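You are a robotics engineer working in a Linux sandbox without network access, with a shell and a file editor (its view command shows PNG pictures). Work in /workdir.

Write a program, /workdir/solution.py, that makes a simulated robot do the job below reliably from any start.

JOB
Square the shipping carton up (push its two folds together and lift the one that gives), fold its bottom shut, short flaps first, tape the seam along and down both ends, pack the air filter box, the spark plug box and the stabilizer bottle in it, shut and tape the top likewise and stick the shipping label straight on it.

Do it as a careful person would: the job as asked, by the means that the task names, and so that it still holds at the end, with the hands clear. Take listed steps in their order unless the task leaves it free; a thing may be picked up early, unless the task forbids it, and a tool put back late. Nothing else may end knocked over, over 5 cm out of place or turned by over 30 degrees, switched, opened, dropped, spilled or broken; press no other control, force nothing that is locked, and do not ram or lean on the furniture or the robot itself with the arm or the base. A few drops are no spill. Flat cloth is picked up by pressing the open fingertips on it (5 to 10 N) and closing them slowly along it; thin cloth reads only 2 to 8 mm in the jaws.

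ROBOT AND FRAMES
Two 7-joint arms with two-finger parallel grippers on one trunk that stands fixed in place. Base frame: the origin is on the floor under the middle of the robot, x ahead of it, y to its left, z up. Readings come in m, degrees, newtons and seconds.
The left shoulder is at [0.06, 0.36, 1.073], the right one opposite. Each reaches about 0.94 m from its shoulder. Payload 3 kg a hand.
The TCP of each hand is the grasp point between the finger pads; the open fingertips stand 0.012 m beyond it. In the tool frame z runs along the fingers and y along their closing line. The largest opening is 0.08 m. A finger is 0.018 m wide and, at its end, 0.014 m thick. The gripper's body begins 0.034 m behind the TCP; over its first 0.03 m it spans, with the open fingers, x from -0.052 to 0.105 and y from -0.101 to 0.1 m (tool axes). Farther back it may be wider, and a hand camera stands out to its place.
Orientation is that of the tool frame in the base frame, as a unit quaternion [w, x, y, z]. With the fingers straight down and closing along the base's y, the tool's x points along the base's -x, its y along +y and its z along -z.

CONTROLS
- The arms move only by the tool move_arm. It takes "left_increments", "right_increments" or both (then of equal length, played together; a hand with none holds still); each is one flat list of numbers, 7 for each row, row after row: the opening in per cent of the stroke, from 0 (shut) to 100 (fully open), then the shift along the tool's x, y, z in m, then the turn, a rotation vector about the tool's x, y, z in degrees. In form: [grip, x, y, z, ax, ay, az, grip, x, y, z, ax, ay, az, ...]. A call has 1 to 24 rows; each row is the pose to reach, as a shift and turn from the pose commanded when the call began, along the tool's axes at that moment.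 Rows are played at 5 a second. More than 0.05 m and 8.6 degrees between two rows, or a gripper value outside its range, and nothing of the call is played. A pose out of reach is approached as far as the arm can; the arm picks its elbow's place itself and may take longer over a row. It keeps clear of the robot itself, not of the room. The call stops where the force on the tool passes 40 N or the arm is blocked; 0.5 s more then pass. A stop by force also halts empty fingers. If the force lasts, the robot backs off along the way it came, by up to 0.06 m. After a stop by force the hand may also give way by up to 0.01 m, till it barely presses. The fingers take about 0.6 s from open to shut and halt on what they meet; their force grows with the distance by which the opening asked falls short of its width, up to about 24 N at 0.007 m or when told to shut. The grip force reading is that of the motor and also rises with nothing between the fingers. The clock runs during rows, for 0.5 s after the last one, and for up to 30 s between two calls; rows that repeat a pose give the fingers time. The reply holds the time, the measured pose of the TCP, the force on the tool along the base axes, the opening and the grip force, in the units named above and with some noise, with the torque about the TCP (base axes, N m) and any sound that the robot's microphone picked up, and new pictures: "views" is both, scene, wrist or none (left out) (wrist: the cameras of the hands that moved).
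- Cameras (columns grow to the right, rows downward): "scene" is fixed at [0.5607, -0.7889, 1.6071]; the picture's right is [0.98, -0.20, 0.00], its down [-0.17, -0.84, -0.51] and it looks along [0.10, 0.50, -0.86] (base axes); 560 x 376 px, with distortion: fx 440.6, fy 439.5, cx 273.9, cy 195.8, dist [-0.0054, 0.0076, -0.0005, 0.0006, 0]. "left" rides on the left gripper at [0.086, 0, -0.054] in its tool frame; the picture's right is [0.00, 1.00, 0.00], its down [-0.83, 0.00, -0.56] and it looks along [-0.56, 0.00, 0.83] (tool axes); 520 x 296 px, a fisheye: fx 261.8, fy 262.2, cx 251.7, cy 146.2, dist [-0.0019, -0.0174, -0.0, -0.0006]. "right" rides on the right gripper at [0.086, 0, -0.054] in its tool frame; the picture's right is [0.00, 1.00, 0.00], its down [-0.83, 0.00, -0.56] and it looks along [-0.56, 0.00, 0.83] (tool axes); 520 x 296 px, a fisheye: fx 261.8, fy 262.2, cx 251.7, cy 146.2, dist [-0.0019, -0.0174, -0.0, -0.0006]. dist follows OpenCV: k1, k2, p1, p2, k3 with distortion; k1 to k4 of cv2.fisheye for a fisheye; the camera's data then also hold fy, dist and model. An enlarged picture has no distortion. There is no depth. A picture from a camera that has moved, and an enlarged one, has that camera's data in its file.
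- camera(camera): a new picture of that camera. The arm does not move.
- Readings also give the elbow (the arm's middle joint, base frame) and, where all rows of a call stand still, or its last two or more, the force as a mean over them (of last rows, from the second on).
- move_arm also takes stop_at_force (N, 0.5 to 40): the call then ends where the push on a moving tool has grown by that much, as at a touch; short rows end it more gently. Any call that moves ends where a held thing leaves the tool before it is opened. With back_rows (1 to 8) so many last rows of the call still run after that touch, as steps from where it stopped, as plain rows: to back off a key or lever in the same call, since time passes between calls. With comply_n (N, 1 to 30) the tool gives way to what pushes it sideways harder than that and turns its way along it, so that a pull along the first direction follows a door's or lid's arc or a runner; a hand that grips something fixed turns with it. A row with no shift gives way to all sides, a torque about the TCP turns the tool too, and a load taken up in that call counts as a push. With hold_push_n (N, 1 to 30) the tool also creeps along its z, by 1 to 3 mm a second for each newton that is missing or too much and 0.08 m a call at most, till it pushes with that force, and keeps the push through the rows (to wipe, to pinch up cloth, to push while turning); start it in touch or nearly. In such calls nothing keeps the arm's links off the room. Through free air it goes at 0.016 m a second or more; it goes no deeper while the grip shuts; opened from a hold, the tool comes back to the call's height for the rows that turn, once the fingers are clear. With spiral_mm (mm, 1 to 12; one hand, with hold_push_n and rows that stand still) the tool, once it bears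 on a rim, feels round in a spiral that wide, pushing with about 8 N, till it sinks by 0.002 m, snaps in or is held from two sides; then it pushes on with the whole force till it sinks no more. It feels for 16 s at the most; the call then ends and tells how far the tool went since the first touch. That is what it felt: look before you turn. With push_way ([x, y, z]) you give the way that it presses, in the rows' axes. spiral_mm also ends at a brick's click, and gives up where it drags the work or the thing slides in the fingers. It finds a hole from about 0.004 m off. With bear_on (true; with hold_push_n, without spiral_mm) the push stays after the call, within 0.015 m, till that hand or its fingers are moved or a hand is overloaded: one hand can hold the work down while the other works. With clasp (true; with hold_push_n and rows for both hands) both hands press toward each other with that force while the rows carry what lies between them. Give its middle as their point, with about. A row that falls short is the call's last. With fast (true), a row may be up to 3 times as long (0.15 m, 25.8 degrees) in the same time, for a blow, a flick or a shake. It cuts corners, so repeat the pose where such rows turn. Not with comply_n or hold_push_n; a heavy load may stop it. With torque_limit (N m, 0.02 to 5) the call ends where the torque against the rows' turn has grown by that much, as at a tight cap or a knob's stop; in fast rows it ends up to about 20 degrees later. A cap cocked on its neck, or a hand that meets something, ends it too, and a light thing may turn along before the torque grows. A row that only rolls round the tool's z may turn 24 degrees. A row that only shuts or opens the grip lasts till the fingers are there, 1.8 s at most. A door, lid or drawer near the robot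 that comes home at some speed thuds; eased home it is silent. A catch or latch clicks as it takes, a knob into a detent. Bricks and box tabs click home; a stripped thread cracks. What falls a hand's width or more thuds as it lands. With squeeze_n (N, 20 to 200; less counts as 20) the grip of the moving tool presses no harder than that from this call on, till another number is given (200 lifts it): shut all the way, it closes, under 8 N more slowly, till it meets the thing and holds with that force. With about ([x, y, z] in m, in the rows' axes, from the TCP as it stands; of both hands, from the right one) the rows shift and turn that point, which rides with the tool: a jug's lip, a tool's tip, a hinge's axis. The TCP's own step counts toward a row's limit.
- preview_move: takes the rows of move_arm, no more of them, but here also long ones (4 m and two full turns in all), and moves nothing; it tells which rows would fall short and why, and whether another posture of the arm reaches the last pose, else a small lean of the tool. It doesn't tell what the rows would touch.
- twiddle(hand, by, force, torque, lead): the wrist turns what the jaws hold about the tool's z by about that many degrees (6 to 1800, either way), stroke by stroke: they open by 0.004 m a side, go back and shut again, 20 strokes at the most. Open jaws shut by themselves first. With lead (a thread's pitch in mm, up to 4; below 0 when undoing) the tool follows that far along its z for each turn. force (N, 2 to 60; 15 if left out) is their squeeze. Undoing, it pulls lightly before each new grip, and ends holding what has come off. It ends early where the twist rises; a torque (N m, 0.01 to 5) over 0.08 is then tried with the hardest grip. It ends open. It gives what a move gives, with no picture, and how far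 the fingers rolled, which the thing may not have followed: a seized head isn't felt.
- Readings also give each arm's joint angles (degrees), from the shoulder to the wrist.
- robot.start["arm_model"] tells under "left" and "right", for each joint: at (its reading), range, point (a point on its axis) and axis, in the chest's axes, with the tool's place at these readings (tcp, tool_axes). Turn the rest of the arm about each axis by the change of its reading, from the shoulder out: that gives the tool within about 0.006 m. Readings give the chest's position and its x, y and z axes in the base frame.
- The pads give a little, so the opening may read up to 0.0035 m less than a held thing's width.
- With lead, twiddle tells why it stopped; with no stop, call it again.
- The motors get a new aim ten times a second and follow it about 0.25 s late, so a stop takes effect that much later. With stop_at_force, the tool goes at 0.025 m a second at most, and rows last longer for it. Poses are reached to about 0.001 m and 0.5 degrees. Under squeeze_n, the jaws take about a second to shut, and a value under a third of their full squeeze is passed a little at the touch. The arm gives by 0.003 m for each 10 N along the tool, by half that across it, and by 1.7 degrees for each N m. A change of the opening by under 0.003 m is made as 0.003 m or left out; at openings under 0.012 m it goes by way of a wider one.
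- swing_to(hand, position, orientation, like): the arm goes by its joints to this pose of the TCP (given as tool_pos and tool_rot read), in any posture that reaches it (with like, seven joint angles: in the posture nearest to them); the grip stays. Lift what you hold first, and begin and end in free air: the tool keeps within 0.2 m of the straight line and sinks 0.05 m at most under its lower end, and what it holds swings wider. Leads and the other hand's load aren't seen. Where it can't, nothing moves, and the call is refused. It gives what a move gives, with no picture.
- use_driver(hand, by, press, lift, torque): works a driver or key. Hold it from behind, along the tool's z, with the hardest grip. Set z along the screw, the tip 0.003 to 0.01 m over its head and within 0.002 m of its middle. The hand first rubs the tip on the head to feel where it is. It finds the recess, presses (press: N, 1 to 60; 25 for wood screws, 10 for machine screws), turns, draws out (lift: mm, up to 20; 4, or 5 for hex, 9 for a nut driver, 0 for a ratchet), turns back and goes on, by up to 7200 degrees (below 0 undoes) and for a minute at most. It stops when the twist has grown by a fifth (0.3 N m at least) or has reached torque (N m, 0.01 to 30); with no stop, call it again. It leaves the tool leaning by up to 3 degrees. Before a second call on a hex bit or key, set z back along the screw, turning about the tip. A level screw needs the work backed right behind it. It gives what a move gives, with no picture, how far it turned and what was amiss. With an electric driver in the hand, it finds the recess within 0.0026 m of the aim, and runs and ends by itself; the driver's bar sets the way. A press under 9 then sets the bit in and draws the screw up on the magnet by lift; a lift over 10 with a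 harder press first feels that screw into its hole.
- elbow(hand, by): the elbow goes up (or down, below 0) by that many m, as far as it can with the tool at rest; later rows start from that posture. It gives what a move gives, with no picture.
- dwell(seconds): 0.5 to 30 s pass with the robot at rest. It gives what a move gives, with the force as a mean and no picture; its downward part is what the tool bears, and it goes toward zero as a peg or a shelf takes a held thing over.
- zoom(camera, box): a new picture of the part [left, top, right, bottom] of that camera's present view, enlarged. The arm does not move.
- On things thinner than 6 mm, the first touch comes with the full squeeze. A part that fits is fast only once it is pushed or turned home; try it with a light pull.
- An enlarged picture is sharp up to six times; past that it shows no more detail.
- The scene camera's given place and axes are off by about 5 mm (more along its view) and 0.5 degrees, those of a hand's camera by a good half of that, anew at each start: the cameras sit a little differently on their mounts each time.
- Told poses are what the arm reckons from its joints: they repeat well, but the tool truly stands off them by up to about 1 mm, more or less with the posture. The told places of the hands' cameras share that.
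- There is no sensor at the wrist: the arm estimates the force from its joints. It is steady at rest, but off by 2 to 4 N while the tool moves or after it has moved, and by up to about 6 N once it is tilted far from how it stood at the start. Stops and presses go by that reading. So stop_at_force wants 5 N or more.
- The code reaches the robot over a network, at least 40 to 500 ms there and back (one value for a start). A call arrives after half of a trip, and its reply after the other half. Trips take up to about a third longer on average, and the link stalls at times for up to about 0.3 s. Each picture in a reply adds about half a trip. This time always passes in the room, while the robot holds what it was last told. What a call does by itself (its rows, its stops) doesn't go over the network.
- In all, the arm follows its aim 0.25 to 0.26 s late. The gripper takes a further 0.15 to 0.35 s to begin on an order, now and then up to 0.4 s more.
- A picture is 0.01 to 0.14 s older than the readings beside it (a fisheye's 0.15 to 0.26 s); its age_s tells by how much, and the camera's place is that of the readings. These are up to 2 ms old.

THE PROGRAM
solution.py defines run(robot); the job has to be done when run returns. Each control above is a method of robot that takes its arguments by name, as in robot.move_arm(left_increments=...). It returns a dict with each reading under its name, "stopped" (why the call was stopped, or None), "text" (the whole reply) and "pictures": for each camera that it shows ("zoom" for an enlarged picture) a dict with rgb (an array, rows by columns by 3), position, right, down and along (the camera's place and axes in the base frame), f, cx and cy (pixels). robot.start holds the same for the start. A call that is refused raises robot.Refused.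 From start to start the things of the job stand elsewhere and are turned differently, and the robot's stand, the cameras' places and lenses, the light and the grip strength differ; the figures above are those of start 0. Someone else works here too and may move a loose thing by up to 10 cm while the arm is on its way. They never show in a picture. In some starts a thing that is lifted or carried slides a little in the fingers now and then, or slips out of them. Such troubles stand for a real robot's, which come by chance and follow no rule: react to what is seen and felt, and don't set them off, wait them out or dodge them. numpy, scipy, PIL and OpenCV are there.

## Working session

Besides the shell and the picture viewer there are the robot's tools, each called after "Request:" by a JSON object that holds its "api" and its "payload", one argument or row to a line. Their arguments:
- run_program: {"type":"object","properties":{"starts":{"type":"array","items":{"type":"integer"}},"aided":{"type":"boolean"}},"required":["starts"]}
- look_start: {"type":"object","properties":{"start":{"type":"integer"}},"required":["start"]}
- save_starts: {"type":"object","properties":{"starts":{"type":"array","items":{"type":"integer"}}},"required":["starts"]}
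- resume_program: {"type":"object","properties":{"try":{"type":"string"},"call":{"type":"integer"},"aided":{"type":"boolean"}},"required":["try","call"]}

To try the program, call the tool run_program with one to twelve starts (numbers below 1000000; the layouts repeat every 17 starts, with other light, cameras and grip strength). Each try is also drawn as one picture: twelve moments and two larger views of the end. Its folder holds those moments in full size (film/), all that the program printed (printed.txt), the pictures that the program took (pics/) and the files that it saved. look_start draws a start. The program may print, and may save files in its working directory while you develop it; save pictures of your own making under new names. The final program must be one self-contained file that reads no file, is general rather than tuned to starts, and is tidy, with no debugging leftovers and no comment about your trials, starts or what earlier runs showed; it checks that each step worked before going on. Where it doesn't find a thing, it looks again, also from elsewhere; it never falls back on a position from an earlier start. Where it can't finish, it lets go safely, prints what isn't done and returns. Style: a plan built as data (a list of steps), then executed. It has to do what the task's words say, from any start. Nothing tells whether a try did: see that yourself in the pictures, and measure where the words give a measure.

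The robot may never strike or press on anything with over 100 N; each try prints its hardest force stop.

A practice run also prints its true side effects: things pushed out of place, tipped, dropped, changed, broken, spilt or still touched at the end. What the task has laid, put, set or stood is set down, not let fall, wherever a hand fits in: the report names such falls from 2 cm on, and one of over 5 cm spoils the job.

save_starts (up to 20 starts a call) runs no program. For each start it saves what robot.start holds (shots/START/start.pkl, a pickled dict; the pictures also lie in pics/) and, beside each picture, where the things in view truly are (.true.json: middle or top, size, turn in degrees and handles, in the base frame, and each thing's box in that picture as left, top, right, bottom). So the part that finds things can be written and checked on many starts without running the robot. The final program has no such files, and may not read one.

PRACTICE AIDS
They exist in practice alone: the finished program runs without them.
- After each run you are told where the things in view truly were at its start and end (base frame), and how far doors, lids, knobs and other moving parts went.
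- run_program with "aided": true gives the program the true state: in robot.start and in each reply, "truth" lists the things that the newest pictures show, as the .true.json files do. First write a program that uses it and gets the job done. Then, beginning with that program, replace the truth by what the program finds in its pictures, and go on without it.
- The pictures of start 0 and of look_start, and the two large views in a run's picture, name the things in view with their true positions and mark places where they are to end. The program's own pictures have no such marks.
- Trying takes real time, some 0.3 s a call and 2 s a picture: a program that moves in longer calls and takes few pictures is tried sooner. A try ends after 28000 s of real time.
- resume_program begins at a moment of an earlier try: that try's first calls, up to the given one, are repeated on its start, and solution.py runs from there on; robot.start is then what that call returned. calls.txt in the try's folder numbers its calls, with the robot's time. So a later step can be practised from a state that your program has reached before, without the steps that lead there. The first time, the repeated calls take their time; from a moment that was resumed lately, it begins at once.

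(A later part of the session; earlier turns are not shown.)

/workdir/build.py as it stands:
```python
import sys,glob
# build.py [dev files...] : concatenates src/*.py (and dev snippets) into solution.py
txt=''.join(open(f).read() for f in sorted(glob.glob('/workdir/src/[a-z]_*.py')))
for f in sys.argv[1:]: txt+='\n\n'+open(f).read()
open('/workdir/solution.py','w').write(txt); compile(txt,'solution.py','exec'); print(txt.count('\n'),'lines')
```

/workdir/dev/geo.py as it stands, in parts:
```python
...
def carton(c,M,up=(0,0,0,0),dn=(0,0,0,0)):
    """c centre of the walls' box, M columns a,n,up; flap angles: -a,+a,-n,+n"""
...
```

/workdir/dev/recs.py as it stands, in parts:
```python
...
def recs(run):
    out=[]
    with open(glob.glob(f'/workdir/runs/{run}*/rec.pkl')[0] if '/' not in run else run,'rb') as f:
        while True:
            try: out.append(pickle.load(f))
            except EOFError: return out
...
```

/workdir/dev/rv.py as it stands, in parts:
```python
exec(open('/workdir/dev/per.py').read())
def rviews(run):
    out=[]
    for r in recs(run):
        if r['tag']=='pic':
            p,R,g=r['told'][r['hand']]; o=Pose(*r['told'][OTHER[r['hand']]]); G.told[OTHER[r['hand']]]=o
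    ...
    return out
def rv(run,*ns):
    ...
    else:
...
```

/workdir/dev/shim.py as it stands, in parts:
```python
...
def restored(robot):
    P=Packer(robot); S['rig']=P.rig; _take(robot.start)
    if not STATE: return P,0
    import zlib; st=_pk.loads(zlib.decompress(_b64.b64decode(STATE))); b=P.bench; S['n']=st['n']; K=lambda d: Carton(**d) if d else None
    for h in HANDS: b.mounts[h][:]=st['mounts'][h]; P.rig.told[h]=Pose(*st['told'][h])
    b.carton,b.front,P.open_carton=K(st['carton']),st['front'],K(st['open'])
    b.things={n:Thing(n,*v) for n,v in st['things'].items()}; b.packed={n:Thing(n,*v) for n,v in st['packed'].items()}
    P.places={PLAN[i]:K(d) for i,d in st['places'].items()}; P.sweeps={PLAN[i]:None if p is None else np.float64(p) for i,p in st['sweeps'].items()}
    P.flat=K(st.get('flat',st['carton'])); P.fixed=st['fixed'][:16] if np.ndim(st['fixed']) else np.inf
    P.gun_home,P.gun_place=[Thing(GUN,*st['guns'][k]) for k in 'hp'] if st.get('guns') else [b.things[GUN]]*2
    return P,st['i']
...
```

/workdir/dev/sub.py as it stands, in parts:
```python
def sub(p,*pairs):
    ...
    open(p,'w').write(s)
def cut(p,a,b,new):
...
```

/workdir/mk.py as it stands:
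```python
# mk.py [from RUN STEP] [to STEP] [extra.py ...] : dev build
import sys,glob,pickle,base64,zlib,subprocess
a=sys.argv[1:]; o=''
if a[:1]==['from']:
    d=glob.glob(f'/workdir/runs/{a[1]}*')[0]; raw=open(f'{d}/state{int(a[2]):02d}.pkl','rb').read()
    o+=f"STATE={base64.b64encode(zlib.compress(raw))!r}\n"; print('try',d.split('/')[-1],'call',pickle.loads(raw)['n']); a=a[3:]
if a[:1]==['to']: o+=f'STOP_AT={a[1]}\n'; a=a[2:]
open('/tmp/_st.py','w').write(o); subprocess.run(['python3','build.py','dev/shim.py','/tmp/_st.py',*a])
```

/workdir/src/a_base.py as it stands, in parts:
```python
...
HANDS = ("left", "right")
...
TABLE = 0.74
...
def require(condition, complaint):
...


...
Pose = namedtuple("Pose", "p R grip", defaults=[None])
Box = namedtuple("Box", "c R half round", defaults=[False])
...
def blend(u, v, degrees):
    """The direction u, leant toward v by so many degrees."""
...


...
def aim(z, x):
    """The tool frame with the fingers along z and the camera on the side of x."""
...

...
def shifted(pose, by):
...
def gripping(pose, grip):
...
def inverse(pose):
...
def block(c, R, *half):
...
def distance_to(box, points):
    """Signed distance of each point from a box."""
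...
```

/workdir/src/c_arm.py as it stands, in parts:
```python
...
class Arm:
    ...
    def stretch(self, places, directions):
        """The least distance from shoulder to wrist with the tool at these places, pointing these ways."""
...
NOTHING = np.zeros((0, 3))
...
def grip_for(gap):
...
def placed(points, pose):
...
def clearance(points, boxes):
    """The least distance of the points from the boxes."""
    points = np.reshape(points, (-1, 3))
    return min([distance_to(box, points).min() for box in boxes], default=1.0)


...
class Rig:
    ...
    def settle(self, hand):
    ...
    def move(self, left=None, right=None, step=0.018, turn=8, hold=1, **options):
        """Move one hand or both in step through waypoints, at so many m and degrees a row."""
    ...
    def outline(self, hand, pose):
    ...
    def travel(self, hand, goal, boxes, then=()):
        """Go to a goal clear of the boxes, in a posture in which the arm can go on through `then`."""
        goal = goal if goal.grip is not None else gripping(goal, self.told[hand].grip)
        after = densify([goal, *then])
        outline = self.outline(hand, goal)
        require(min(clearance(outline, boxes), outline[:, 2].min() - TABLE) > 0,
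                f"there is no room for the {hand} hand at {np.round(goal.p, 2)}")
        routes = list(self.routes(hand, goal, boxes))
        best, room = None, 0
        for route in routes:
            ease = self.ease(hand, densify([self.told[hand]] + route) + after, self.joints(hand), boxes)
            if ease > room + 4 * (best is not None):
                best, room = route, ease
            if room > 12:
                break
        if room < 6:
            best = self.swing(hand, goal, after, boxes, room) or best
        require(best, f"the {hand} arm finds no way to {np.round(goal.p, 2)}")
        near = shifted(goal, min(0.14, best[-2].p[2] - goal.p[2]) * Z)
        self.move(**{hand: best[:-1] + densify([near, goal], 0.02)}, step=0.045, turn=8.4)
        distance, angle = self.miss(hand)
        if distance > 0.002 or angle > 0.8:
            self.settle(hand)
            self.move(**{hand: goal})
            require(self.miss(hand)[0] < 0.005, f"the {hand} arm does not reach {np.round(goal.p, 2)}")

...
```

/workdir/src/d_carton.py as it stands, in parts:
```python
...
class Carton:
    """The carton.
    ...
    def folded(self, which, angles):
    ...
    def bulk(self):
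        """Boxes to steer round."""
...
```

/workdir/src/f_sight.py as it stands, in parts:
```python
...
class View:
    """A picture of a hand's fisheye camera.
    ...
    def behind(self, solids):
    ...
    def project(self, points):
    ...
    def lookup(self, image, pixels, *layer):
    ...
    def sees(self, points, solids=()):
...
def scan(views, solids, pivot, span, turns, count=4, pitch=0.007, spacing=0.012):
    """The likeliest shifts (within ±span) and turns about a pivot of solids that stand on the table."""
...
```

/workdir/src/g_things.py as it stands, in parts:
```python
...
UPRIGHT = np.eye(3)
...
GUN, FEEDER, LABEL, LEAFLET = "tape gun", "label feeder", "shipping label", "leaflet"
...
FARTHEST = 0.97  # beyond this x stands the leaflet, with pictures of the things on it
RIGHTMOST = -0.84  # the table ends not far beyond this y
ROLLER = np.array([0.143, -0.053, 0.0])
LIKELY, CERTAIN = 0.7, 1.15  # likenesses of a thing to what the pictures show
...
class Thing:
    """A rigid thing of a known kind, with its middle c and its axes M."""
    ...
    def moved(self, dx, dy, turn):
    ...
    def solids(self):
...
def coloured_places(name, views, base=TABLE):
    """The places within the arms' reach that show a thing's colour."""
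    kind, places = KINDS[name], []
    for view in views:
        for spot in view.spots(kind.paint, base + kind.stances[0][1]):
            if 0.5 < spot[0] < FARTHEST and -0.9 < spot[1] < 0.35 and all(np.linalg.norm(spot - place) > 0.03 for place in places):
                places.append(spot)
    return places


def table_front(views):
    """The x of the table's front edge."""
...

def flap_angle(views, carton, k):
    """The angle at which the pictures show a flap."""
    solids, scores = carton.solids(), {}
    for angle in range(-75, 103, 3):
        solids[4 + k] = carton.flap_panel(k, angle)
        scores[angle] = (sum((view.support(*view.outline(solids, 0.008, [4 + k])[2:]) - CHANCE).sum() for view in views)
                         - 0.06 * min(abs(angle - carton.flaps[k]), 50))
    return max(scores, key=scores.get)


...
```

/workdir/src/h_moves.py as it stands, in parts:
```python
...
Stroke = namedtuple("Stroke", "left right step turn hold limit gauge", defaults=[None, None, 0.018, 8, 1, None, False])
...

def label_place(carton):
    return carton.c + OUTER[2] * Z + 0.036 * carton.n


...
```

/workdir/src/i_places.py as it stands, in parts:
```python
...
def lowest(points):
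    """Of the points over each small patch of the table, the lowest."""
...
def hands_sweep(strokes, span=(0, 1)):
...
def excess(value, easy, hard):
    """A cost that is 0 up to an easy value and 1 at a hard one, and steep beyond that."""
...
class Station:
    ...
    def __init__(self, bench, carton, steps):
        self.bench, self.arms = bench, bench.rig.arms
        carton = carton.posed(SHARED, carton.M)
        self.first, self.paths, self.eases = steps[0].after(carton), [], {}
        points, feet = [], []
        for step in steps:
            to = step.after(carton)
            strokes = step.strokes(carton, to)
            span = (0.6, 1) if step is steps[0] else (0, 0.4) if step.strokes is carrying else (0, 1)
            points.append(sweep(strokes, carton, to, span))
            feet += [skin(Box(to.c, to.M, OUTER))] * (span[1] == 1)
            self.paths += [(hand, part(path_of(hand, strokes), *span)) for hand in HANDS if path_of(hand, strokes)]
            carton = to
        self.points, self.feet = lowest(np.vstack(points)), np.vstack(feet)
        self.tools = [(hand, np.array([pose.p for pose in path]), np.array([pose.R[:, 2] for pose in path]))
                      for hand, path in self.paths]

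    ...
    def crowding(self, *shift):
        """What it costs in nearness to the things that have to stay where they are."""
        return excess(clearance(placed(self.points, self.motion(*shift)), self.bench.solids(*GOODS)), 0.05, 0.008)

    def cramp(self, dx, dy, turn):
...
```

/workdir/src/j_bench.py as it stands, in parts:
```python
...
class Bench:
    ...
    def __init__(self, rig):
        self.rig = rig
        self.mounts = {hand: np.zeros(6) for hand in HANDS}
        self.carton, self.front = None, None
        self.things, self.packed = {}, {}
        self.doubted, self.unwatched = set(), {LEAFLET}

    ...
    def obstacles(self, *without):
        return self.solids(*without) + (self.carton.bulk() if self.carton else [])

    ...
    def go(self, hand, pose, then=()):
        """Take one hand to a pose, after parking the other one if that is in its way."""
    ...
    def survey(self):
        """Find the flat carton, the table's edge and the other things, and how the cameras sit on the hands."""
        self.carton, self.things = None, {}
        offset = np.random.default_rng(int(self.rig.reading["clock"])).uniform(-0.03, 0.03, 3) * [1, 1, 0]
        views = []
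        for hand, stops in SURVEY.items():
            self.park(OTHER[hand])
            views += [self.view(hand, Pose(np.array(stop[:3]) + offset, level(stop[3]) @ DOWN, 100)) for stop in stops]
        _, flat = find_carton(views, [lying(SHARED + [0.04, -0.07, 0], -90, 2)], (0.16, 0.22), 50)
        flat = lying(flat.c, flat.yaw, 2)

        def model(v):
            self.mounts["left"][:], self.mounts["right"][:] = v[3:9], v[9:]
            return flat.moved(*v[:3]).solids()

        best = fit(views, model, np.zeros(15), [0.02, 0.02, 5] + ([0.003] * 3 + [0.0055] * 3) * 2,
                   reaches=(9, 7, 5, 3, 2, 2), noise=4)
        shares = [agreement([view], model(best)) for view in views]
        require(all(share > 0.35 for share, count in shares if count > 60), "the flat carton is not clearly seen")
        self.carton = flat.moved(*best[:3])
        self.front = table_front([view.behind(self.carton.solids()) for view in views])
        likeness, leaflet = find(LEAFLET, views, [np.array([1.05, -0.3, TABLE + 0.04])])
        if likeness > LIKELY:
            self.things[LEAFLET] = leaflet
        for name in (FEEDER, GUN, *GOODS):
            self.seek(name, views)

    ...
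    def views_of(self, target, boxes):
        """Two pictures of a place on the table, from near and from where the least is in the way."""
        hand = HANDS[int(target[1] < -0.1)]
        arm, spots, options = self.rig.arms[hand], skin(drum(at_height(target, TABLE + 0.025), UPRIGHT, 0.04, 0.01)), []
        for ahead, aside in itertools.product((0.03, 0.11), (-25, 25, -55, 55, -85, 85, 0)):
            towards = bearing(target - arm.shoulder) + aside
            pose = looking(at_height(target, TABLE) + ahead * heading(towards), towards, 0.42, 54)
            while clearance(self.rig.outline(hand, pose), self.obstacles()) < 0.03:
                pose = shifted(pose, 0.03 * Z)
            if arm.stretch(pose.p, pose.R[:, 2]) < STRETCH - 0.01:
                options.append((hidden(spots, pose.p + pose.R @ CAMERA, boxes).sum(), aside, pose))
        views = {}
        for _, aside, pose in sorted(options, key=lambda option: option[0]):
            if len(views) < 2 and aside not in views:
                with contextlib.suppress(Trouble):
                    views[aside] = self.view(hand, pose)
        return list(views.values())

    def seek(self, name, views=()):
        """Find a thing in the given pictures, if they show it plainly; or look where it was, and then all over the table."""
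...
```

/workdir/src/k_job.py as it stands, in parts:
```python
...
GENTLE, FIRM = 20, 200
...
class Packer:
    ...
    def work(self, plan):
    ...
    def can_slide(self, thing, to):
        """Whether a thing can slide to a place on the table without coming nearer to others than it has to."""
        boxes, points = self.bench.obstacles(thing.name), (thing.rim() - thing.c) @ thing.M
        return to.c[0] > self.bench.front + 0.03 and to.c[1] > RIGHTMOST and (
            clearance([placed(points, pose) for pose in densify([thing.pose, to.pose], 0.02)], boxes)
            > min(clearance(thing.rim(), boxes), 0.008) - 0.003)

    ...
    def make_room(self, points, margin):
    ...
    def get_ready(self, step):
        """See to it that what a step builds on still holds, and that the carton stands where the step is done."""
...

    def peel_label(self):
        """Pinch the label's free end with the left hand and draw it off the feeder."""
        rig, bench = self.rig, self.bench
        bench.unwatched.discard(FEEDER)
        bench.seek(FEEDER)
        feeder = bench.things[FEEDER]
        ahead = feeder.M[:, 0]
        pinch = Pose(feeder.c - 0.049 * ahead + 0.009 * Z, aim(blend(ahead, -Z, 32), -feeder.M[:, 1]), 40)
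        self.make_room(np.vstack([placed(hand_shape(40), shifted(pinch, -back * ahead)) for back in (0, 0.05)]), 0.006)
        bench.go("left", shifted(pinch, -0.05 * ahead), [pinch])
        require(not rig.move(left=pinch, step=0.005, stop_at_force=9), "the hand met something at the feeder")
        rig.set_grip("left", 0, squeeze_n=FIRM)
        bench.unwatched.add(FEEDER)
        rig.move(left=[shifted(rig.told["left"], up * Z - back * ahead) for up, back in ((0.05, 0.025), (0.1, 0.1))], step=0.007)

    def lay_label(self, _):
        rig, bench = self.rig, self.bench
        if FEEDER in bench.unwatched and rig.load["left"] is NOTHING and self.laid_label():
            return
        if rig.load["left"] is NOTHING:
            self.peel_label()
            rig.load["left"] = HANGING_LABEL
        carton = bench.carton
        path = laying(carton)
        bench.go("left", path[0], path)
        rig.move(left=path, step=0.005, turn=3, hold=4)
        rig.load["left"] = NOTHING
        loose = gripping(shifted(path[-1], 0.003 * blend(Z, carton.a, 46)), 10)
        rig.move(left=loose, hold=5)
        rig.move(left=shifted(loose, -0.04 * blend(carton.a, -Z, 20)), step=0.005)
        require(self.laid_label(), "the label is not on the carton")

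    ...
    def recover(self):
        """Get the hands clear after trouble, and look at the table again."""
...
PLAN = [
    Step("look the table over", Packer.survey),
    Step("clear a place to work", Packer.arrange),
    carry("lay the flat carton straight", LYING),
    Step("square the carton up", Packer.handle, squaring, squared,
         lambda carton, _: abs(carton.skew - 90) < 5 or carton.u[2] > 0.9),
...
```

```bash
cd /workdir && sed -n '1,228p' src/h_moves.py
```

```text
# ---------------------------------------------------------------- strokes of the hands

# Waypoints for one hand or both, in m and degrees a row, with rows of rest at the end.  A push of
# `limit` N means a jam; a stroke with `gauge` presses the fingertips on the table to feel its height.
Stroke = namedtuple("Stroke", "left right step turn hold limit gauge", defaults=[None, None, 0.018, 8, 1, None, False])


def pair(sides, pose_for, stages, **pace):
    """A stroke through some stages in which each hand works on its own side of the carton."""
    return Stroke(*([pose_for(k, *np.atleast_1d(stage)) for stage in stages] for k in sides), **pace)


def path_of(hand, strokes):
    return [pose for stroke in strokes for pose in getattr(stroke, hand) or ()]


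def edge_at(point, R, grip):
    """The pose that puts the fingertips' edge on the camera's side at a point."""
    return Pose(point - R @ FINGERTIP, R, grip)


def way(carton, to, lift):
    """The carton on its way to another place or stance, so far over the table."""
    over = [carton.posed(pose.p, pose.R).pose for pose in [carton.pose] + interpolate(carton.pose, to.pose, 12)]
    return [shifted(pose, lift * Z) for pose in over] + over[-1:]


def carried(pose, carton, to, lift):
    return [compose(stage, relative(carton.pose, pose)) for stage in way(carton, to, lift)]


def dragging(carton, to):
    """Both fingertips of the right hand press on the flat carton and slide it along."""
    press = Pose(at_height(carton.c + 0.02 * carton.a, TABLE + 0.019), level(carton.yaw + 90) @ DOWN, 100)
    path = carried(press, carton, to, 0)
    return [Stroke(right=[shifted(press, 0.02 * Z)]), Stroke(right=[press], step=0.005, hold=2),
            Stroke(right=path, step=0.012, turn=3), Stroke(right=[shifted(path[-1], 0.04 * Z)])]


# By the walls' angle: the left hand's lean, its height on the wall, and how far the carton slides along.
RISING = np.array([(20, 10, 0.004, 0), (26, 15, 0.0055, 0), (32, 22, 0.0075, 0.005), (40, 30, 0.01, 0.01),
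                   (48, 38, 0.013, 0.02), (56, 45, 0.016, 0.03), (64, 52, 0.024, 0.04), (72, 58, 0.032, 0.05),
                   (80, 64, 0.04, 0.05), (90, 70, 0.045, 0.05)])


def squared(carton):
    slide = RISING[-1, 3] - np.interp(carton.skew, RISING[:, 0], RISING[:, 3])
    return lying(carton.wall(2) + slide * carton.a, carton.yaw, 90)


def squaring(carton, to):
    """Push the folds together, lift the right one and bend the walls past square, so that they stay."""
    a = carton.a
    left_fold, right_fold = (at_height(carton.wall(2), TABLE) + along * a for along in (-0.11, 0.26))

    def edge(k, point, lean):
        out = (-a, a)[k]
        return edge_at(point, aim(-blend(Z, out, lean), -out), 60)

    def flat(k, inward, up):
        if k == 0:
            return edge(0, left_fold + inward * a + (0.003 + up) * Z, 8)
        return edge(1, right_fold - inward * a + (0.0088 + up) * Z, 12)

    def rising(k, angle, out=0.0, up=0.0):
        lean, height, slide = (np.interp(angle, RISING[:, 0], column) for column in RISING.T[1:])
        middle, wall = at_height(to.c, TABLE + 0.0035 + up) + (slide - RISING[-1, 3]) * a, blend(a, Z, angle)
        if k == 0:
            point = middle - (0.107 + out) * a + (height - 0.0035) / wall[2] * wall + CARD * blend(Z, -a, angle)
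            return edge(0, point, lean)
        return edge(1, middle + (0.11 + out) * a + 0.15 * wall - (0.006 * Z if angle > 50 else 0.002 * a), 12)

    if carton.skew < 12:
        start = [pair((0, 1), flat, [(-0.008, 0.012)]),
                 Stroke([flat(0, -0.008, -0.003)], [flat(1, -0.008, -0.0076)], step=0.004, hold=2, gauge=True),
                 pair((0, 1), flat, [(-0.008, 0)], step=0.004, hold=2),
                 pair((0, 1), flat, [(0.015, 0)], step=0.002, hold=2),
                 Stroke(right=[flat(1, 0.015, 0.03)], step=0.003)]
    else:
        first = max(20, carton.skew)
        up = 0.0085 if first > 50 else 0.001
        start = [pair((0, 1), rising, [(first, 0.02, up)]),
                 pair((0, 1), rising, [(first, -0.003, up), (first, -0.002, 0)], step=0.004)]
    aside = rising(0, 90, 0.12, 0.15)._replace(R=rising(0, 50).R)
    return start + [
        pair((0, 1), rising, [angle for angle in RISING[:, 0] if angle > min(carton.skew, 89)], step=0.008),
        Stroke(left=[rising(0, 90, 0.03, 0.02), aside], step=0.03),
        Stroke(right=[rising(1, angle) for angle in (100, 110, 120, 130)], step=0.008, hold=60),
        Stroke(right=[rising(1, angle, 0.03, 0.02) for angle in (130, 110, 90)], step=0.012),
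        Stroke(right=[rising(1, 90, 0.06, 0.05)])]


def clasping(carton, to, sides, offset, camera):
    """Clasp two opposite walls between the hands and tip the carton over."""
    def hold(k, away):
        out = carton.outward(k)
        return edge_at(carton.wall(k) + offset + (CARD + away) * out, aim(-blend(out, camera, 13), camera), 50)

    tight, loose, clear = ([carried(hold(k, away), carton, to, 0.012) for k in sides] for away in (-0.0045, 0.02, 0.035))
    return [pair(sides, hold, [0.02]), pair(sides, hold, [-0.0045], step=0.006, hold=2),
            Stroke(*(path[:1] for path in tight), step=0.006),
            Stroke(*(path[1:-1] for path in tight), step=0.01, turn=4),
            Stroke(*(path[-1:] for path in tight), step=0.004, hold=2),
            Stroke(*([near[-1], shifted(far[-1], 0.04 * Z)] for near, far in zip(loose, clear)))]


def edge_pinch(carton, k, angle, grip, aside=0.0, slant=0):
    """The jaws over the free edge of a long flap, the camera toward -a and slanted that way."""
    hinge, along, normal = carton.flap(k, angle)
    p = hinge + (FLAP - 0.014) * along + CARD / 2 * normal + aside * carton.a
    return Pose(p, aim(-blend(along, -carton.a, slant), -carton.a), grip)


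def by_the_flap(carton, to, hand, lift, aside, slant):
    """Carry the carton by its -n long flap."""
    pinch = edge_pinch(carton, 2, carton.flaps[2], 50, aside, slant)
    path = carried(gripping(pinch, 0), carton, to, lift)
    loose = gripping(path[-1], 50)
    return [Stroke(**{hand: poses}, **pace) for poses, pace in (
        ([backed(pinch, 0.045)], {}), ([pinch], {}), ([gripping(pinch, 0)], dict(hold=5)),
        (path[:-1], dict(turn=5)), (path[-1:], dict(step=0.006)), ([loose], dict(hold=4)), ([backed(loose, 0.05)], {}))]


def carrying(carton, to):
    """Bring the carton to another place or stance in the way that its present stance allows."""
    if carton.skew < 12:
        return dragging(carton, to)
    if abs(carton.n[2]) > 0.9:
        return clasping(carton, to, SHORT, 0.03 * carton.n + 0.018 * carton.u, blend(carton.n, carton.u, 54))
    if carton.flaps[2:].max() > 20 and carton.u[2] > 0.9:
        return clasping(carton, to, (3, 2), 0.025 * carton.u, blend(carton.u, -carton.a, 15))
    if carton.u[2] < -0.9:
        return clasping(carton, to, LONG, -0.055 * carton.a - 0.012 * carton.u, blend(-carton.u, -carton.a, 40))
    if abs(carton.a[2]) > 0.9:
        return by_the_flap(carton, to, "left", 0.012, -0.06, 35)
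    return by_the_flap(carton, to, "right", 0.002, 0, 0)


def pushing(carton, k, angle, radius, lean, camera):
    """The open hand leaning outward, its inmost fingertip corners on a flap's outer face."""
    hinge, along, normal = carton.flap(k, angle)
    out = carton.outward(k)
    R = aim(-blend(Z, out, lean), camera)
    corners = np.array([(x, side * y, z) for side in (-1, 1) if side * R[:, 1] @ out < 0.1
                        for x in (-.009, .009) for y in (0.04, 0.054) for z in (0.0123, 0)]) @ R.T
    heights = corners @ normal
    weights = np.exp((heights.min() - heights) / 0.001)
    spot = weights @ corners / weights.sum()
    return Pose(hinge + radius * along - spot + (CARD + spot @ normal - heights.min()) * normal, R, 100)


def creasing_short(carton, _):
    """Push both short flaps far inward and hold them there, so that they spring back to shut."""
    def push(k, angle, out=0.0, up=0.0):
        radius, lean = np.interp(angle, [0, 60, 135], [0.062, 0.05, 0.04]), np.interp(angle, [-45, 0, 135], [62, 45, 25])
        return shifted(pushing(carton, k, angle, radius, lean, -carton.n), out * carton.outward(k) + up * Z - 0.015 * carton.n)

    first = carton.flaps[:2].min() - 8
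    return [pair(SHORT, push, [(first, 0.03, 0.01)]), pair(SHORT, push, np.linspace(first, 135, 14), step=0.01),
            pair(SHORT, push, [141, 147], step=0.004, hold=75),
            pair(SHORT, push, [135, 115, 100, 80, 60, (40, 0.02, 0.03)])]


def creasing_long(carton, _):
    """Push both long flaps down on the short ones; they spring back half way."""
    def push(k, angle, away=0.0):
        radius, lean = np.interp(angle, [0, 76], [0.06, 0.05]), np.interp(angle, [-30, 0, 76], [55, 50, 40])
        return shifted(pushing(carton, k, angle, radius, lean, carton.outward(k)), away * (carton.outward(k) + Z))

    first = carton.flaps[2:].min() - 12
    return [pair((3, 2), push, [(first, 0.01)]), pair((3, 2), push, [first, first + 20], step=0.008),
            pair((3, 2), push, np.linspace(first + 20, 84, 9), step=0.005, hold=0, limit=24),
            pair((3, 2), push, [84], hold=40), pair((3, 2), push, [60, 40, 25, (25, 0.03)])]


def spreading(carton, sides, widest):
    """Bend two opposite flaps outward with the fingertips, from within."""
    def press(k, angle, back=0.0):
        hinge, along, _ = carton.flap(k, angle)
        out = carton.outward(k)
        return backed(edge_at(hinge + 0.058 * along, aim(-blend(Z, out, 25), out), 60), back)

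    first = carton.flaps[list(sides)].max() + 14
    return [pair(sides, press, [(first, 0.05)]), pair(sides, press, [first], step=0.015),
            pair(sides, press, np.linspace(first, widest, 9), step=0.01, hold=10),
            pair(sides, press, [*np.linspace(widest, -15, 6), (-15, 0.05)], step=0.015)]


def spreading_short(carton, _):
    return spreading(carton, SHORT, -82)


def spreading_long(carton, _):
    return spreading(carton, (3, 2), -88)


def raising_long(carton, _):
    """Pinch both spread long flaps and roll them up again."""
    def pinch(k, share, grip, back=0.0):
        angle = carton.flaps[k] + share * (-2 - carton.flaps[k])
        return backed(edge_pinch(carton, k, angle, grip, *((0.068, 0), (-0.068, 20))[k - 2]), back)

    return [pair((3, 2), pinch, [(0, 50, 0.045)]), pair((3, 2), pinch, [(0, 50)]),
            pair((3, 2), pinch, [(0, 0)], hold=5),
            pair((3, 2), pinch, [(share, 0) for share in np.linspace(0, 1, 7)], turn=5, hold=8),
            pair((3, 2), pinch, [(0.75, 0)], turn=5), pair((3, 2), pinch, [(0.75, 50)], hold=4),
            pair((3, 2), pinch, [(0.75, 50, 0.05)])]


def straddling(carton):
    """The left hand brings both long flaps down, one fingertip on each, near the -a end."""
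    def pose(angle, half, press=0.0):
        c, s = cos_sin(angle)
        height = HALF[2] + ((HALF[1] - half) * c + CARD) / s - press
        R = aim(-blend(Z, -carton.a, 35), -carton.a)
        return edge_at(carton.c - 0.07 * carton.a + height * Z, R, grip_for(2 * half))

    return [Stroke([pose(30, 0.04, -0.02)]),
            Stroke([pose(*stage) for stage in ((30, 0.04), (40, 0.04), (50, 0.036), (60, 0.03), (75, 0.022),
                                               (90, 0.018), (90, 0.018, 0.008))], step=0.006)]


def holding_down(carton, press):
    """Both left fingertips on the +n long flap beside the tape's lane, the hand leaning away from it."""
    point = carton.c - 0.02 * carton.a + 0.055 * carton.n + (OUTER[2] - press) * Z
    return edge_at(point, aim(-blend(Z, carton.n, 45), carton.n), 100)
```

```bash
cd /workdir && cat dev/sub.py && grep -n "front" dev/shim.py | head && cat > /tmp/w.py <<'E'
exec(open('/workdir/dev/rv.py').read().split("if __name__")[0])
runs={0:'075_start0',4:'075_start4',9:'075_start9'}
for s in (1,2,3,6,7,11): runs[s]=f'082_start{s}'
for s in (5,8,10,12,13,14,15,16): runs[s]=f'084_start{s}'
for s in sorted(runs):
    R=[r for r in recs(runs[s]) if r['tag']=='pic']; V=[]
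    mounts={r['hand']:r['mount'] for r in R[7:30]}
    for r in R[:7]:
        p,Rr,g=r['told'][r['hand']]; V.append(View(r['pic'],Pose(p,Rr,grip_for(r['gap'])),mounts.get(r['hand'],r['mount']),[]))
    edge=block([0.75,-0.9,TABLE],UPRIGHT,0.18,0.0002,0.0002)
    b=scan(V,[edge],edge.c,(0,0.13),np.arange(-5,5.1,.5),3,0.003)
    print(s,round(table_front(V),3),[(round(-.9+x[1],3),x[2]) for x in b])
E
python3 /tmp/w.py | sed 's/np.float64//g'
```

```text
def sub(p,*pairs):
    p='/workdir/'+p; s=open(p).read()
    for a,b in zip(pairs[::2],pairs[1::2]):
        assert a in s,(p,a); s=s.replace(a,b)
    open(p,'w').write(s)
def cut(p,a,b,new):
    p='/workdir/'+p; s=open(p).read(); i=s.index(a); j=s.index(b,i) if b else len(s); open(p,'w').write(s[:i]+new+s[j:])
63:    old(self); FRESH.update(TRUTH); log('   flat',carton_error(self.carton),'front',round(self.front,3)); [log('     ',thing_error(t)) for t in self.things.values()]; log('   mounts',self.mounts)
80:    st=dict(n=S['n'],i=i,mounts=b.mounts,carton=cst(b.carton),front=b.front,things=tst(b.things),packed=tst(b.packed),told={h:tuple(p) for h,p in self.rig.told.items()},
92:    b.carton,b.front,P.open_carton=K(st['carton']),st['front'],K(st['open'])
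0 0.531 [((-0.954), (0.5)), ((-0.771), (3.5)), ((-0.771), (-3.0))]
1 0.531 [((-0.909), (0.0)), ((-0.921), (5.0)), ((-0.939), (0.0))]
2 0.531 [((-0.858), (0.0)), ((-0.849), (5.0)), ((-0.867), (-5.0))]
3 0.582 [((-0.855), (0.0)), ((-0.888), (-1.0)), ((-0.882), (5.0))]
4 0.531 [((-0.873), (5.0)), ((-1.008), (0.0)), ((-1.023), (5.0))]
5 0.531 [((-0.906), (0.5)), ((-0.918), (5.0)), ((-0.912), (-5.0))]
6 0.531 [((-0.855), (0.0)), ((-0.846), (5.0)), ((-0.864), (-5.0))]
7 0.531 [((-0.96), (0.0)), ((-0.969), (5.0)), ((-0.969), (-5.0))]
8 0.564 [((-0.888), (0.0)), ((-0.858), (0.0)), ((-0.879), (-5.0))]
9 0.579 [((-0.957), (-1.5)), ((-0.951), (4.0)), ((-0.969), (4.5))]
10 0.531 [((-0.771), (1.0)), ((-0.957), (-1.0)), ((-0.771), (-5.0))]
11 0.579 [((-0.906), (0.0)), ((-0.915), (-5.0)), ((-0.897), (5.0))]
12 0.525 [((-0.906), (0.5)), ((-0.912), (-5.0)), ((-0.894), (5.0))]
13 0.531 [((-0.858), (0.0)), ((-0.87), (5.0)), ((-0.891), (-1.5))]
14 0.531 [((-0.81), (0.0)), ((-0.801), (5.0)), ((-0.819), (-5.0))]
15 0.531 [((-0.957), (-0.5)), ((-0.972), (5.0)), ((-0.984), (0.5))]
16 0.531 [((-0.909), (0.0)), ((-0.927), (5.0)), ((-0.942), (-3.0))]
```

```bash
cd /workdir && python3 - <<'E'
s=open('/tmp/w.py').read()
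s=s[:s.index("    edge=block")]+'''    last=R[12]; th=[Thing(k,*x) for k,x in last['things'].items()]; K=Carton(**last['carton'])
    B=[x for t in th for x in t.solids()]+K.solids()
    V=[v.behind(B) for v in V]
    o=[]
    for x0,h in ((.75,.18),(.7,.12),(.72,.2)):
        edge=block([x0,-0.9,TABLE],UPRIGHT,h,0.0002,0.0002)
        b=scan(V,[edge],edge.c,(0,0.13),np.arange(-2,2.1,1),2,0.003)
        o.append([(float(round(-.9+x[1],3)),int(x[2])) for x in b])
    print(s,o)
'''
open('/tmp/w.py','w').write(s)
E
python3 /tmp/w.py
```

```text
0 [[(-0.957, 0), (-0.771, -2)], [(-0.771, 0), (-0.957, -1)], [(-0.954, 0), (-0.771, 2)]]
1 [[(-0.909, 0), (-0.939, 0)], [(-0.939, -1), (-0.909, 0)], [(-0.909, 0), (-0.939, 0)]]
2 [[(-0.858, 0), (-0.84, 2)], [(-0.858, 0), (-0.84, 2)], [(-0.858, 0), (-0.84, 2)]]
3 [[(-0.855, 0), (-0.888, -1)], [(-0.855, 0), (-0.888, 0)], [(-0.855, 0), (-0.888, -1)]]
4 [[(-1.008, 0), (-0.867, 2)], [(-0.819, -2), (-0.876, 2)], [(-1.008, -1), (-0.87, 2)]]
5 [[(-0.906, 0), (-0.924, 2)], [(-0.906, 0), (-0.936, -1)], [(-0.906, 0), (-0.924, 2)]]
6 [[(-0.855, 0), (-0.837, 2)], [(-0.855, 0), (-0.873, 2)], [(-0.855, 0), (-0.837, 2)]]
7 [[(-0.96, 0), (-0.978, 2)], [(-0.96, -1), (-0.987, 0)], [(-0.96, 0), (-0.984, 2)]]
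8 [[(-0.888, 0), (-0.858, 0)], [(-0.888, 0), (-0.858, -1)], [(-0.888, 0), (-0.858, 0)]]
9 [[(-0.957, -1), (-0.939, 2)], [(-0.957, 0), (-0.939, 2)], [(-0.957, 0), (-0.939, -2)]]
10 [[(-0.771, 1), (-0.957, -1)], [(-0.771, 1), (-0.957, -2)], [(-0.957, 0), (-0.771, 1)]]
11 [[(-0.906, 0), (-0.936, -2)], [(-0.906, 0), (-0.936, -2)], [(-0.906, 0), (-0.936, -2)]]
12 [[(-0.906, 0), (-0.888, 2)], [(-0.906, 0), (-0.777, 1)], [(-0.906, 0), (-0.888, 2)]]
13 [[(-0.858, 0), (-0.891, -1)], [(-0.858, -1), (-0.888, -1)], [(-0.858, 0), (-0.891, -2)]]
14 [[(-0.81, 0), (-0.792, 2)], [(-0.81, 0), (-0.792, 2)], [(-0.81, 0), (-0.792, 2)]]
15 [[(-0.957, -1), (-0.975, 2)], [(-0.957, -1), (-0.984, 1)], [(-0.957, -1), (-0.978, 2)]]
16 [[(-0.909, 0), (-0.939, -2)], [(-0.939, -1), (-0.909, 0)], [(-0.909, 0), (-0.939, -2)]]
```

```bash
cd /workdir && python3 - <<'E'
s=open('/tmp/w.py').read()
s=s[:s.index("    last=R[12]")]+'''    print(s,table_right(V))
'''
s=s.replace("runs={0","""def table_right(views):
    ys = np.arange(-0.7, -1.12, -0.004)
    grid = np.array(list(itertools.product(np.arange(0.62, 0.9, 0.01), ys, [TABLE])))
    warmth = []
    for view in views:
        r, _, b = view.lookup(view.rgb, view.project(grid)).T
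        warmth += [np.ma.array((r - b) / (r + b + 10), mask=~view.sees(grid)).reshape(-1, len(ys))]
    profile = np.ma.median(np.ma.vstack(warmth), 0)
    d=profile[:-4] - profile[4:]; i=np.argmax(d); d2=d.copy(); d2[max(i-5,0):i+6]=0
    return round(ys[2 + i],3), d[i].round(3), d2.max().round(3), profile[[5,i,i+4,-5]].round(2).tolist()
runs={0""")
open('/tmp/w.py','w').write(s)
E
python3 /tmp/w.py | sed 's/np.float[36][24]//g'
```

```text
0 ((-0.78), (0.173), (0.119), [0.5400000214576721, 0.5299999713897705, 0.36000001430511475, 0.029999999329447746])
1 ((-0.732), (0.154), (0.115), [0.5299999713897705, 0.5199999809265137, 0.3700000047683716, 0.019999999552965164])
2 ((-0.856), (0.125), (0.021), [0.1899999976158142, 0.15000000596046448, 0.029999999329447746, 0.019999999552965164])
3 ((-0.856), (0.128), (0.038), [0.25999999046325684, 0.1899999976158142, 0.07000000029802322, 0.03999999910593033])
4 ((-0.864), (0.172), (0.11), [0.25, 0.4399999976158142, 0.27000001072883606, 0.009999999776482582])
5 ((-0.74), (0.234), (0.13), [0.5, 0.49000000953674316, 0.25, 0.029999999329447746])
6 ((-0.856), (0.129), (0.046), [0.25, 0.17000000178813934, 0.03999999910593033, 0.05000000074505806])
7 ((-0.74), (0.19), (0.122), [0.5400000214576721, 0.5199999809265137, 0.33000001311302185, 0.029999999329447746])
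8 ((-0.856), (0.139), (0.038), [0.25, 0.20999999344348907, 0.07000000029802322, 0.029999999329447746])
9 ((-0.716), (0.231), (0.124), [0.2800000011920929, 0.5199999809265137, 0.28999999165534973, 0.019999999552965164])
10 ((-0.792), (0.195), (0.122), [0.5099999904632568, 0.46000000834465027, 0.27000001072883606, 0.019999999552965164])
11 ((-0.904), (0.134), (0.026), [0.28999999165534973, 0.20999999344348907, 0.07000000029802322, 0.05000000074505806])
12 ((-0.744), (0.195), (0.114), [0.5199999809265137, 0.46000000834465027, 0.25999999046325684, 0.029999999329447746])
13 ((-0.856), (0.134), (0.081), [0.25999999046325684, 0.17000000178813934, 0.03999999910593033, 0.03999999910593033])
14 ((-0.808), (0.12), (0.015), [0.20000000298023224, 0.1599999964237213, 0.03999999910593033, 0.05000000074505806])
15 ((-0.732), (0.173), (0.131), [0.5199999809265137, 0.5199999809265137, 0.3499999940395355, 0.029999999329447746])
16 ((-0.744), (0.187), (0.121), [0.5, 0.47999998927116394, 0.28999999165534973, 0.019999999552965164])
```

```bash
cd /workdir && python3 - <<'E'
s=open('/tmp/w.py').read()
a=s.index("    d=profile"); b=s.index("runs={0")
s=s[:a]+"    return [float(round(ys[np.argmax(profile < profile.min() + k)],3)) for k in (.06,.08,.1,.12)]\n"+s[b:]
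open('/tmp/w.py','w').write(s)
E
python3 /tmp/w.py
```

```text
0 [-0.964, -0.96, -0.96, -0.956]
1 [-0.936, -0.936, -0.928, -0.916]
2 [-0.86, -0.86, -0.856, -0.856]
3 [-0.86, -0.86, -0.86, -0.856]
4 [-1.016, -1.012, -1.012, -1.008]
5 [-0.912, -0.912, -0.908, -0.908]
6 [-0.86, -0.856, -0.856, -0.856]
7 [-0.976, -0.968, -0.964, -0.964]
8 [-0.864, -0.864, -0.86, -0.86]
9 [-0.96, -0.96, -0.956, -0.956]
10 [-0.96, -0.96, -0.956, -0.956]
11 [-0.912, -0.912, -0.908, -0.908]
12 [-0.908, -0.908, -0.904, -0.9]
13 [-0.86, -0.86, -0.86, -0.856]
14 [-0.812, -0.812, -0.812, -0.808]
15 [-0.976, -0.968, -0.964, -0.96]
16 [-0.912, -0.912, -0.908, -0.908]
```

```bash
cd /workdir && python3 - <<'E'
exec(open('dev/sub.py').read())
sub('src/g_things.py','RIGHTMOST = -0.84  # the table ends not far beyond this y\n','',
'def flap_angle(','''def right_wall(views):
    """The wall at the table's right end, where the wood's warm colour gives way to grey."""
    ys = np.arange(-0.7, -1.12, -0.004)
    grid, warmth = np.array(list(itertools.product(np.arange(0.62, 0.9, 0.01), ys, [TABLE]))), []
    for view in views:
        r, _, b = view.lookup(view.rgb, view.project(grid)).T
        warmth.append(np.ma.array((r - b) / (r + b + 10), mask=~view.sees(grid)).reshape(-1, len(ys)))
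    profile = np.ma.median(np.ma.vstack(warmth), 0)
    end = ys[np.argmax(profile < profile.min() + 0.11)]
    return block([0.6, min(end, -0.8) - 0.105, 1.0], UPRIGHT, 1.0, 0.1, 1.0)


def flap_angle(''','-0.9 < spot[1] < 0.35','-1.0 < spot[1] < 0.35')
sub('src/j_bench.py','self.carton, self.front = None, None','self.carton, self.front, self.walls = None, None, []',
'return self.solids(*without) + (self.carton.bulk()','return self.solids(*without) + self.walls + (self.carton.bulk()',
"""self.carton.solids()) for view in views])
""","""self.carton.solids()) for view in views])
        self.walls = [right_wall(views)]
""","Find the flat carton, the table's edge and","Find the flat carton, the table's edges and",
"""            while clearance(self.rig.outline(hand, pose), self.obstacles()) < 0.03:
                pose = shifted(pose, 0.03 * Z)
            if arm.stretch(""","""            pose = next((pose for pose in (shifted(pose, up * Z) for up in np.arange(0, 0.2, 0.03))
                         if clearance(self.rig.outline(hand, pose), self.obstacles()) > 0.03), None)
            if pose and arm.stretch(""")
sub('src/c_arm.py','        if room < 6:\n','        if room < (1 if len(self.load[hand]) else 6):  # a swing may turn a load in the jaws\n')
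sub('src/h_moves.py','def label_place(carton):','''def peeling(feeder):
    """The left hand comes to the label's free end, rises with it as the jaws shut, and draws it off the feeder."""
    ahead = feeder.M[:, 0]
    return [Pose(feeder.c - back * ahead + up * Z, aim(blend(ahead, -Z, 32), -feeder.M[:, 1]), grip)
            for back, up, grip in ((0.099, 0.009, 40), (0.049, 0.009, 40), (0.048, 0.015, 0), (0.074, 0.059, 0), (0.149, 0.109, 0))]


def label_place(carton):''')
sub('src/i_places.py',"""        self.tools = [""","""        self.last, self.reserved = carton, NOTHING
        if steps[-1].strokes is labelling:
            self.reserved = lowest(np.vstack(hands_sweep([Stroke(peeling(bench.things[FEEDER]))])))
        self.tools = [""",
"""        \"\"\"What it costs in nearness to the things that have to stay where they are.\"\"\"
        return excess(clearance(placed(self.points, self.motion(*shift)), self.bench.solids(*GOODS)), 0.05, 0.008)
""","""        \"\"\"What it costs in nearness to the things that have to stay where they are, and to the hand at the feeder.\"\"\"
        motion = self.motion(*shift)
        return excess(min(clearance(placed(self.points, motion), self.bench.solids(*GOODS)),
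                          clearance(placed(self.reserved, inverse(motion)), self.last.bulk())), 0.05, 0.008)
""")
sub('src/c_arm.py','return min([distance_to(box, points).min() for box in boxes], default=1.0)','return min([distance_to(box, points).min(initial=1.0) for box in boxes], default=1.0)')
sub('src/k_job.py',' and to.c[1] > RIGHTMOST and (',' and (')
cut('src/k_job.py','    def peel_label(self):','    def lay_label(','''    def peel_label(self, step):
        """Pinch the label's free end with the left hand and draw it off the feeder."""
        rig, bench = self.rig, self.bench
        bench.unwatched.discard(FEEDER)
        bench.seek(FEEDER)
        self.get_ready(step)
        near, pinch, shut, *away = peeling(bench.things[FEEDER])
        self.make_room(np.vstack([rig.outline("left", pose) for pose in (near, pinch)]), 0.006)
        bench.go("left", near, [pinch])
        require(not rig.move(left=pinch, step=0.005, stop_at_force=9), "the hand met something at the feeder")
        rig.move(left=shut, hold=5, squeeze_n=FIRM)
        bench.unwatched.add(FEEDER)
        rig.move(left=away, step=0.007)

''')
sub('src/k_job.py','def lay_label(self, _):','def lay_label(self, step):','self.peel_label()','self.peel_label(step)')
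E
grep -n "solids(" src/k_job.py | head -20; sed -n 76,100p dev/shim.py; cat dev/plantest.py
```

```text
141:        boxes = self.bench.solids(thing.name, *absent) + self.open_carton.bulk()
148:        others = self.bench.solids(name, *absent)
161:                    and clearance(keep_clear, place.solids()) > 0.025
229:                if name in things and name not in without and clearance(points, things[name].solids()) < margin)
292:        boxes = [solid for good in self.bench.packed.values() for solid in good.solids()]
@wrap_method(Packer,'accomplish')
def _(old,self,step):
    i=PLAN.index(step); b=self.bench; S['rig']=self.rig
    log(f'== {i} {step.goal}  cpu{_time.process_time():.0f}')
    st=dict(n=S['n'],i=i,mounts=b.mounts,carton=cst(b.carton),front=b.front,things=tst(b.things),packed=tst(b.packed),told={h:tuple(p) for h,p in self.rig.told.items()},
        places={PLAN.index(s):cst(k) for s,k in self.places.items()},sweeps={PLAN.index(s):None if p is None else np.float32(p) for s,p in self.sweeps.items()},flat=cst(self.flat),fixed=self.fixed,open=cst(self.open_carton),
        guns=tst(dict(h=self.gun_home,p=self.gun_place)) if self.gun_home else None)
    _pk.dump(st,open(f'state{i:02d}.pkl','wb'))
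    if i>=STOP_AT: raise SystemExit
    return old(self,step)
STATE=None; STOP_AT=99
def restored(robot):
    P=Packer(robot); S['rig']=P.rig; _take(robot.start)
    if not STATE: return P,0
    import zlib; st=_pk.loads(zlib.decompress(_b64.b64decode(STATE))); b=P.bench; S['n']=st['n']; K=lambda d: Carton(**d) if d else None
    for h in HANDS: b.mounts[h][:]=st['mounts'][h]; P.rig.told[h]=Pose(*st['told'][h])
    b.carton,b.front,P.open_carton=K(st['carton']),st['front'],K(st['open'])
    b.things={n:Thing(n,*v) for n,v in st['things'].items()}; b.packed={n:Thing(n,*v) for n,v in st['packed'].items()}
    P.places={PLAN[i]:K(d) for i,d in st['places'].items()}; P.sweeps={PLAN[i]:None if p is None else np.float64(p) for i,p in st['sweeps'].items()}
    P.flat=K(st.get('flat',st['carton'])); P.fixed=st['fixed'][:16] if np.ndim(st['fixed']) else np.inf
    P.gun_home,P.gun_place=[Thing(GUN,*st['guns'][k]) for k in 'hp'] if st.get('guns') else [b.things[GUN]]*2
    return P,st['i']
def run(robot):
    P,i=restored(robot)
    try: P.work(PLAN[i:])
exec(open('/workdir/dev/planlib.py').read())
for n in map(int,sys.argv[1:]):
    t0=time.time(); P=fake_packer(n); b=P.bench
    b.review=lambda v: [b.packed.__setitem__(k,b.things.pop(k)) for k in list(b.things) if k in GOODS and np.linalg.norm((b.things[k].c-b.carton.c)[:2])<.1 and b.carton.skew>80]
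    try:
        P.arrange(None); P.log.append('|')
        for s in PLAN[2:]:
            if s.action is Packer.pack: P.pack(s)
            elif s.strokes and s.action is Packer.handle or s.action is Packer.tape:
                if s.action is Packer.tape:
                    K=b.carton; g=compose(b.things[GUN].pose,GUN_GRASP); P.log.append(f"[tape({K.c[0]*100:.0f},{K.c[1]*100:.0f},{K.yaw:.0f}) ease{P.rig.best_ease('right',path_of('right',taping(K,K))):.0f} gun{P.rig.arms['right'].stretch(g.p,g.R[:,2]):.3f}/{P.rig.best_ease('right',[shifted(g,.07*Z),g]):.0f}]")
                P.bench.carton=P.outcome(s,P.bench.carton)
            if len(P.sweeps)>1: P.sweeps.pop(s,None)
    except Trouble as e: P.log.append('!!!'+str(e))
    print(n,f'{time.time()-t0:.0f}s',*P.log,flush=True)
```

```bash
cd /workdir && python3 - <<'E'
exec(open('dev/sub.py').read())
sub('dev/shim.py',"front=b.front,things","front=b.front,walls=[tuple(w) for w in b.walls],things",
"    b.things={n:Thing(n,*v) for n,v in st['things']","    b.walls=[Box(*w) for w in st['walls']] if 'walls' in st else [block([0.6,-0.908-0.105,1.0],UPRIGHT,1.0,0.1,1.0)]\n    b.things={n:Thing(n,*v) for n,v in st['things']",
"'front',round(self.front,3))","'front',round(self.front,3),'wall',round(self.walls[0].c[1]+.105,3))")
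E
cat > /tmp/e.py <<'E'
def run(robot):
    P,i=restored(robot); b=P.bench; g=P.rig
    for h in HANDS: g.settle(h)
    g.told['left']=gripping(g.told['left'],45); g.told['right']=gripping(g.told['right'],0)
    b.carton=b.carton.folded(range(4),90).moved(-0.002,0.007,3.5)
    b.things[GUN]=b.things[GUN].moved(-0.03,0.02,0); b.doubted.add(GUN)
    P.recover(); P.work(PLAN[8:10])
E
python3 mk.py from 084_start16 8 /tmp/e.py
```

```text
2412 lines
try 084_start16 call 125
```

Request:
{"api": "resume_program", "payload": {
  "try": "084_start16",
  "call": 202,
  "aided": true
}}

```text
start 16: the program ran to its end; ended at 1568 s after 440 calls; force stops 0; side effects: pk gun on the floor; picture: runs/085_start16/film.png
truly, at the start (base frame, m): shipping carton middle [0.71, -0.23, 0.742], turned -90.0 degrees; air filter box middle [0.631, 0.077, 0.756], turned -9.0 degrees; shipping carton inside top [0.665, -0.23, 0.818], turned -90.0 degrees; spark plug box middle [0.626, -0.032, 0.753], turned -31.0 degrees; stabilizer bottle middle [0.76, 0.157, 0.779], turned -172.0 degrees; shipping label middle [0.85, 0.025, 0.815], turned -90.0 degrees; shipping carton back bottom flap middle [0.621, -0.38, 0.751], turned to 0.0 degrees (shut 90.0, open 0.0); shipping carton right bottom flap middle [0.625, -0.415, 0.744], turned to -0.0 degrees (shut 90.0, open 0.0); shipping carton front bottom flap middle [0.621, -0.23, 0.742], turned to 0.0 degrees (shut 90.0, open 0.0); shipping carton left bottom flap middle [0.625, -0.195, 0.748], turned to 0.0 degrees (shut 90.0, open 0.0); shipping carton back wall middle [0.71, -0.38, 0.751], turned to 178.0 degrees (shut 90.0, open 0.0); shipping carton right wall middle [0.71, -0.415, 0.744], turned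 to 2.0 degrees (shut 90.0, open 0.0); pawl block middle [0.69, 0.515, 0.748], turned -90.0 degrees; label feeder middle [0.876, 0.025, 0.777], turned -90.0 degrees; shipping carton left wall middle [0.71, -0.195, 0.748], turned to 2.0 degrees (shut 90.0, open 0.0); scrap tray middle [0.83, 0.485, 0.755], turned -90.0 degrees
truly, at the end (base frame, m): shipping carton middle [0.661, -0.261, 0.866], turned -6.0 degrees; air filter box middle [0.637, 0.125, 0.756], turned -10.0 degrees; shipping carton inside top [0.669, -0.185, 0.911], turned -6.0 degrees; spark plug box middle [0.736, 0.025, 0.753], turned -31.0 degrees; stabilizer bottle middle [0.76, 0.157, 0.779], turned -172.0 degrees; shipping label middle [0.85, 0.025, 0.815], turned -90.0 degrees; shipping carton right bottom flap middle [0.746, -0.191, 0.913], turned to 90.0 degrees (shut 90.0, open 0.0); shipping carton right wall middle [0.783, -0.197, 0.866], turned to 87.4 degrees (shut 90.0, open 0.0); shipping carton back bottom flap middle [0.679, -0.147, 0.917], turned to 90.3 degrees (shut 90.0, open 0.0); shipping carton front bottom flap middle [0.665, -0.223, 0.917], turned to 90.2 degrees (shut 90.0, open 0.0); shipping carton back wall middle [0.684, -0.109, 0.866], turned to 92.6 degrees (shut 90.0, open 0.0); shipping carton left bottom flap middle [0.599, -0.179, 0.913], turned to 90.0 degrees (shut 90.0, open 0.0); shipping carton right top flap middle [0.783, -0.197, 0.782], turned to 0.0 degrees (shut 90.0, open 0.0); shipping carton back top flap middle [0.683, -0.11, 0.778], turned to 1.2 degrees (shut 90.0, open 0.0); shipping carton left wall middle [0.561, -0.173, 0.866], turned to 87.4 degrees (shut 90.0, open 0.0); shipping carton front top flap middle [0.661, -0.26, 0.778], turned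 to 1.1 degrees (shut 90.0, open 0.0)
truly, parts that move: shipping carton back bottom flap turns from 90 (shut) to 0 (open) degrees: 0 at the start, -0.9 to 90.3 on the way, 90.3 at the end; shipping carton right bottom flap turns from 90 (shut) to 0 (open) degrees: -0 at the start, -0 to 142.7 on the way, 90 at the end; shipping carton front bottom flap turns from 90 (shut) to 0 (open) degrees: 0 at the start, -1.1 to 90.3 on the way, 90.2 at the end; shipping carton left bottom flap turns from 90 (shut) to 0 (open) degrees: 0 at the start, 0 to 142.3 on the way, 90 at the end; shipping carton back wall turns from 90 (shut) to 0 (open) degrees: 178 at the start, 45 to 178 on the way, 92.6 at the end; shipping carton right wall turns from 90 (shut) to 0 (open) degrees: 2 at the start, 2 to 135 on the way, 87.4 at the end; shipping carton left wall turns from 90 (shut) to 0 (open) degrees: 2 at the start, 2 to 135 on the way, 87.4 at the end; shipping carton back top flap turns from 90 (shut) to 0 (open) degrees: 0 at the start, -0.1 to 1.2 on the way, 1.2 at the end
Trouble with 'tape the bottom seam': the tape gun is not where it was
Trouble with 'tape the bottom seam': the tape gun is not where it was
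Trouble with 'tape the bottom seam': the tape gun is not where it was
Trouble with 'tape the bottom seam': the tape gun is not where it was
Trouble with 'tape the bottom seam': the tape gun is not where it was
Not done: tape the bottom seam; tip it on one end
```

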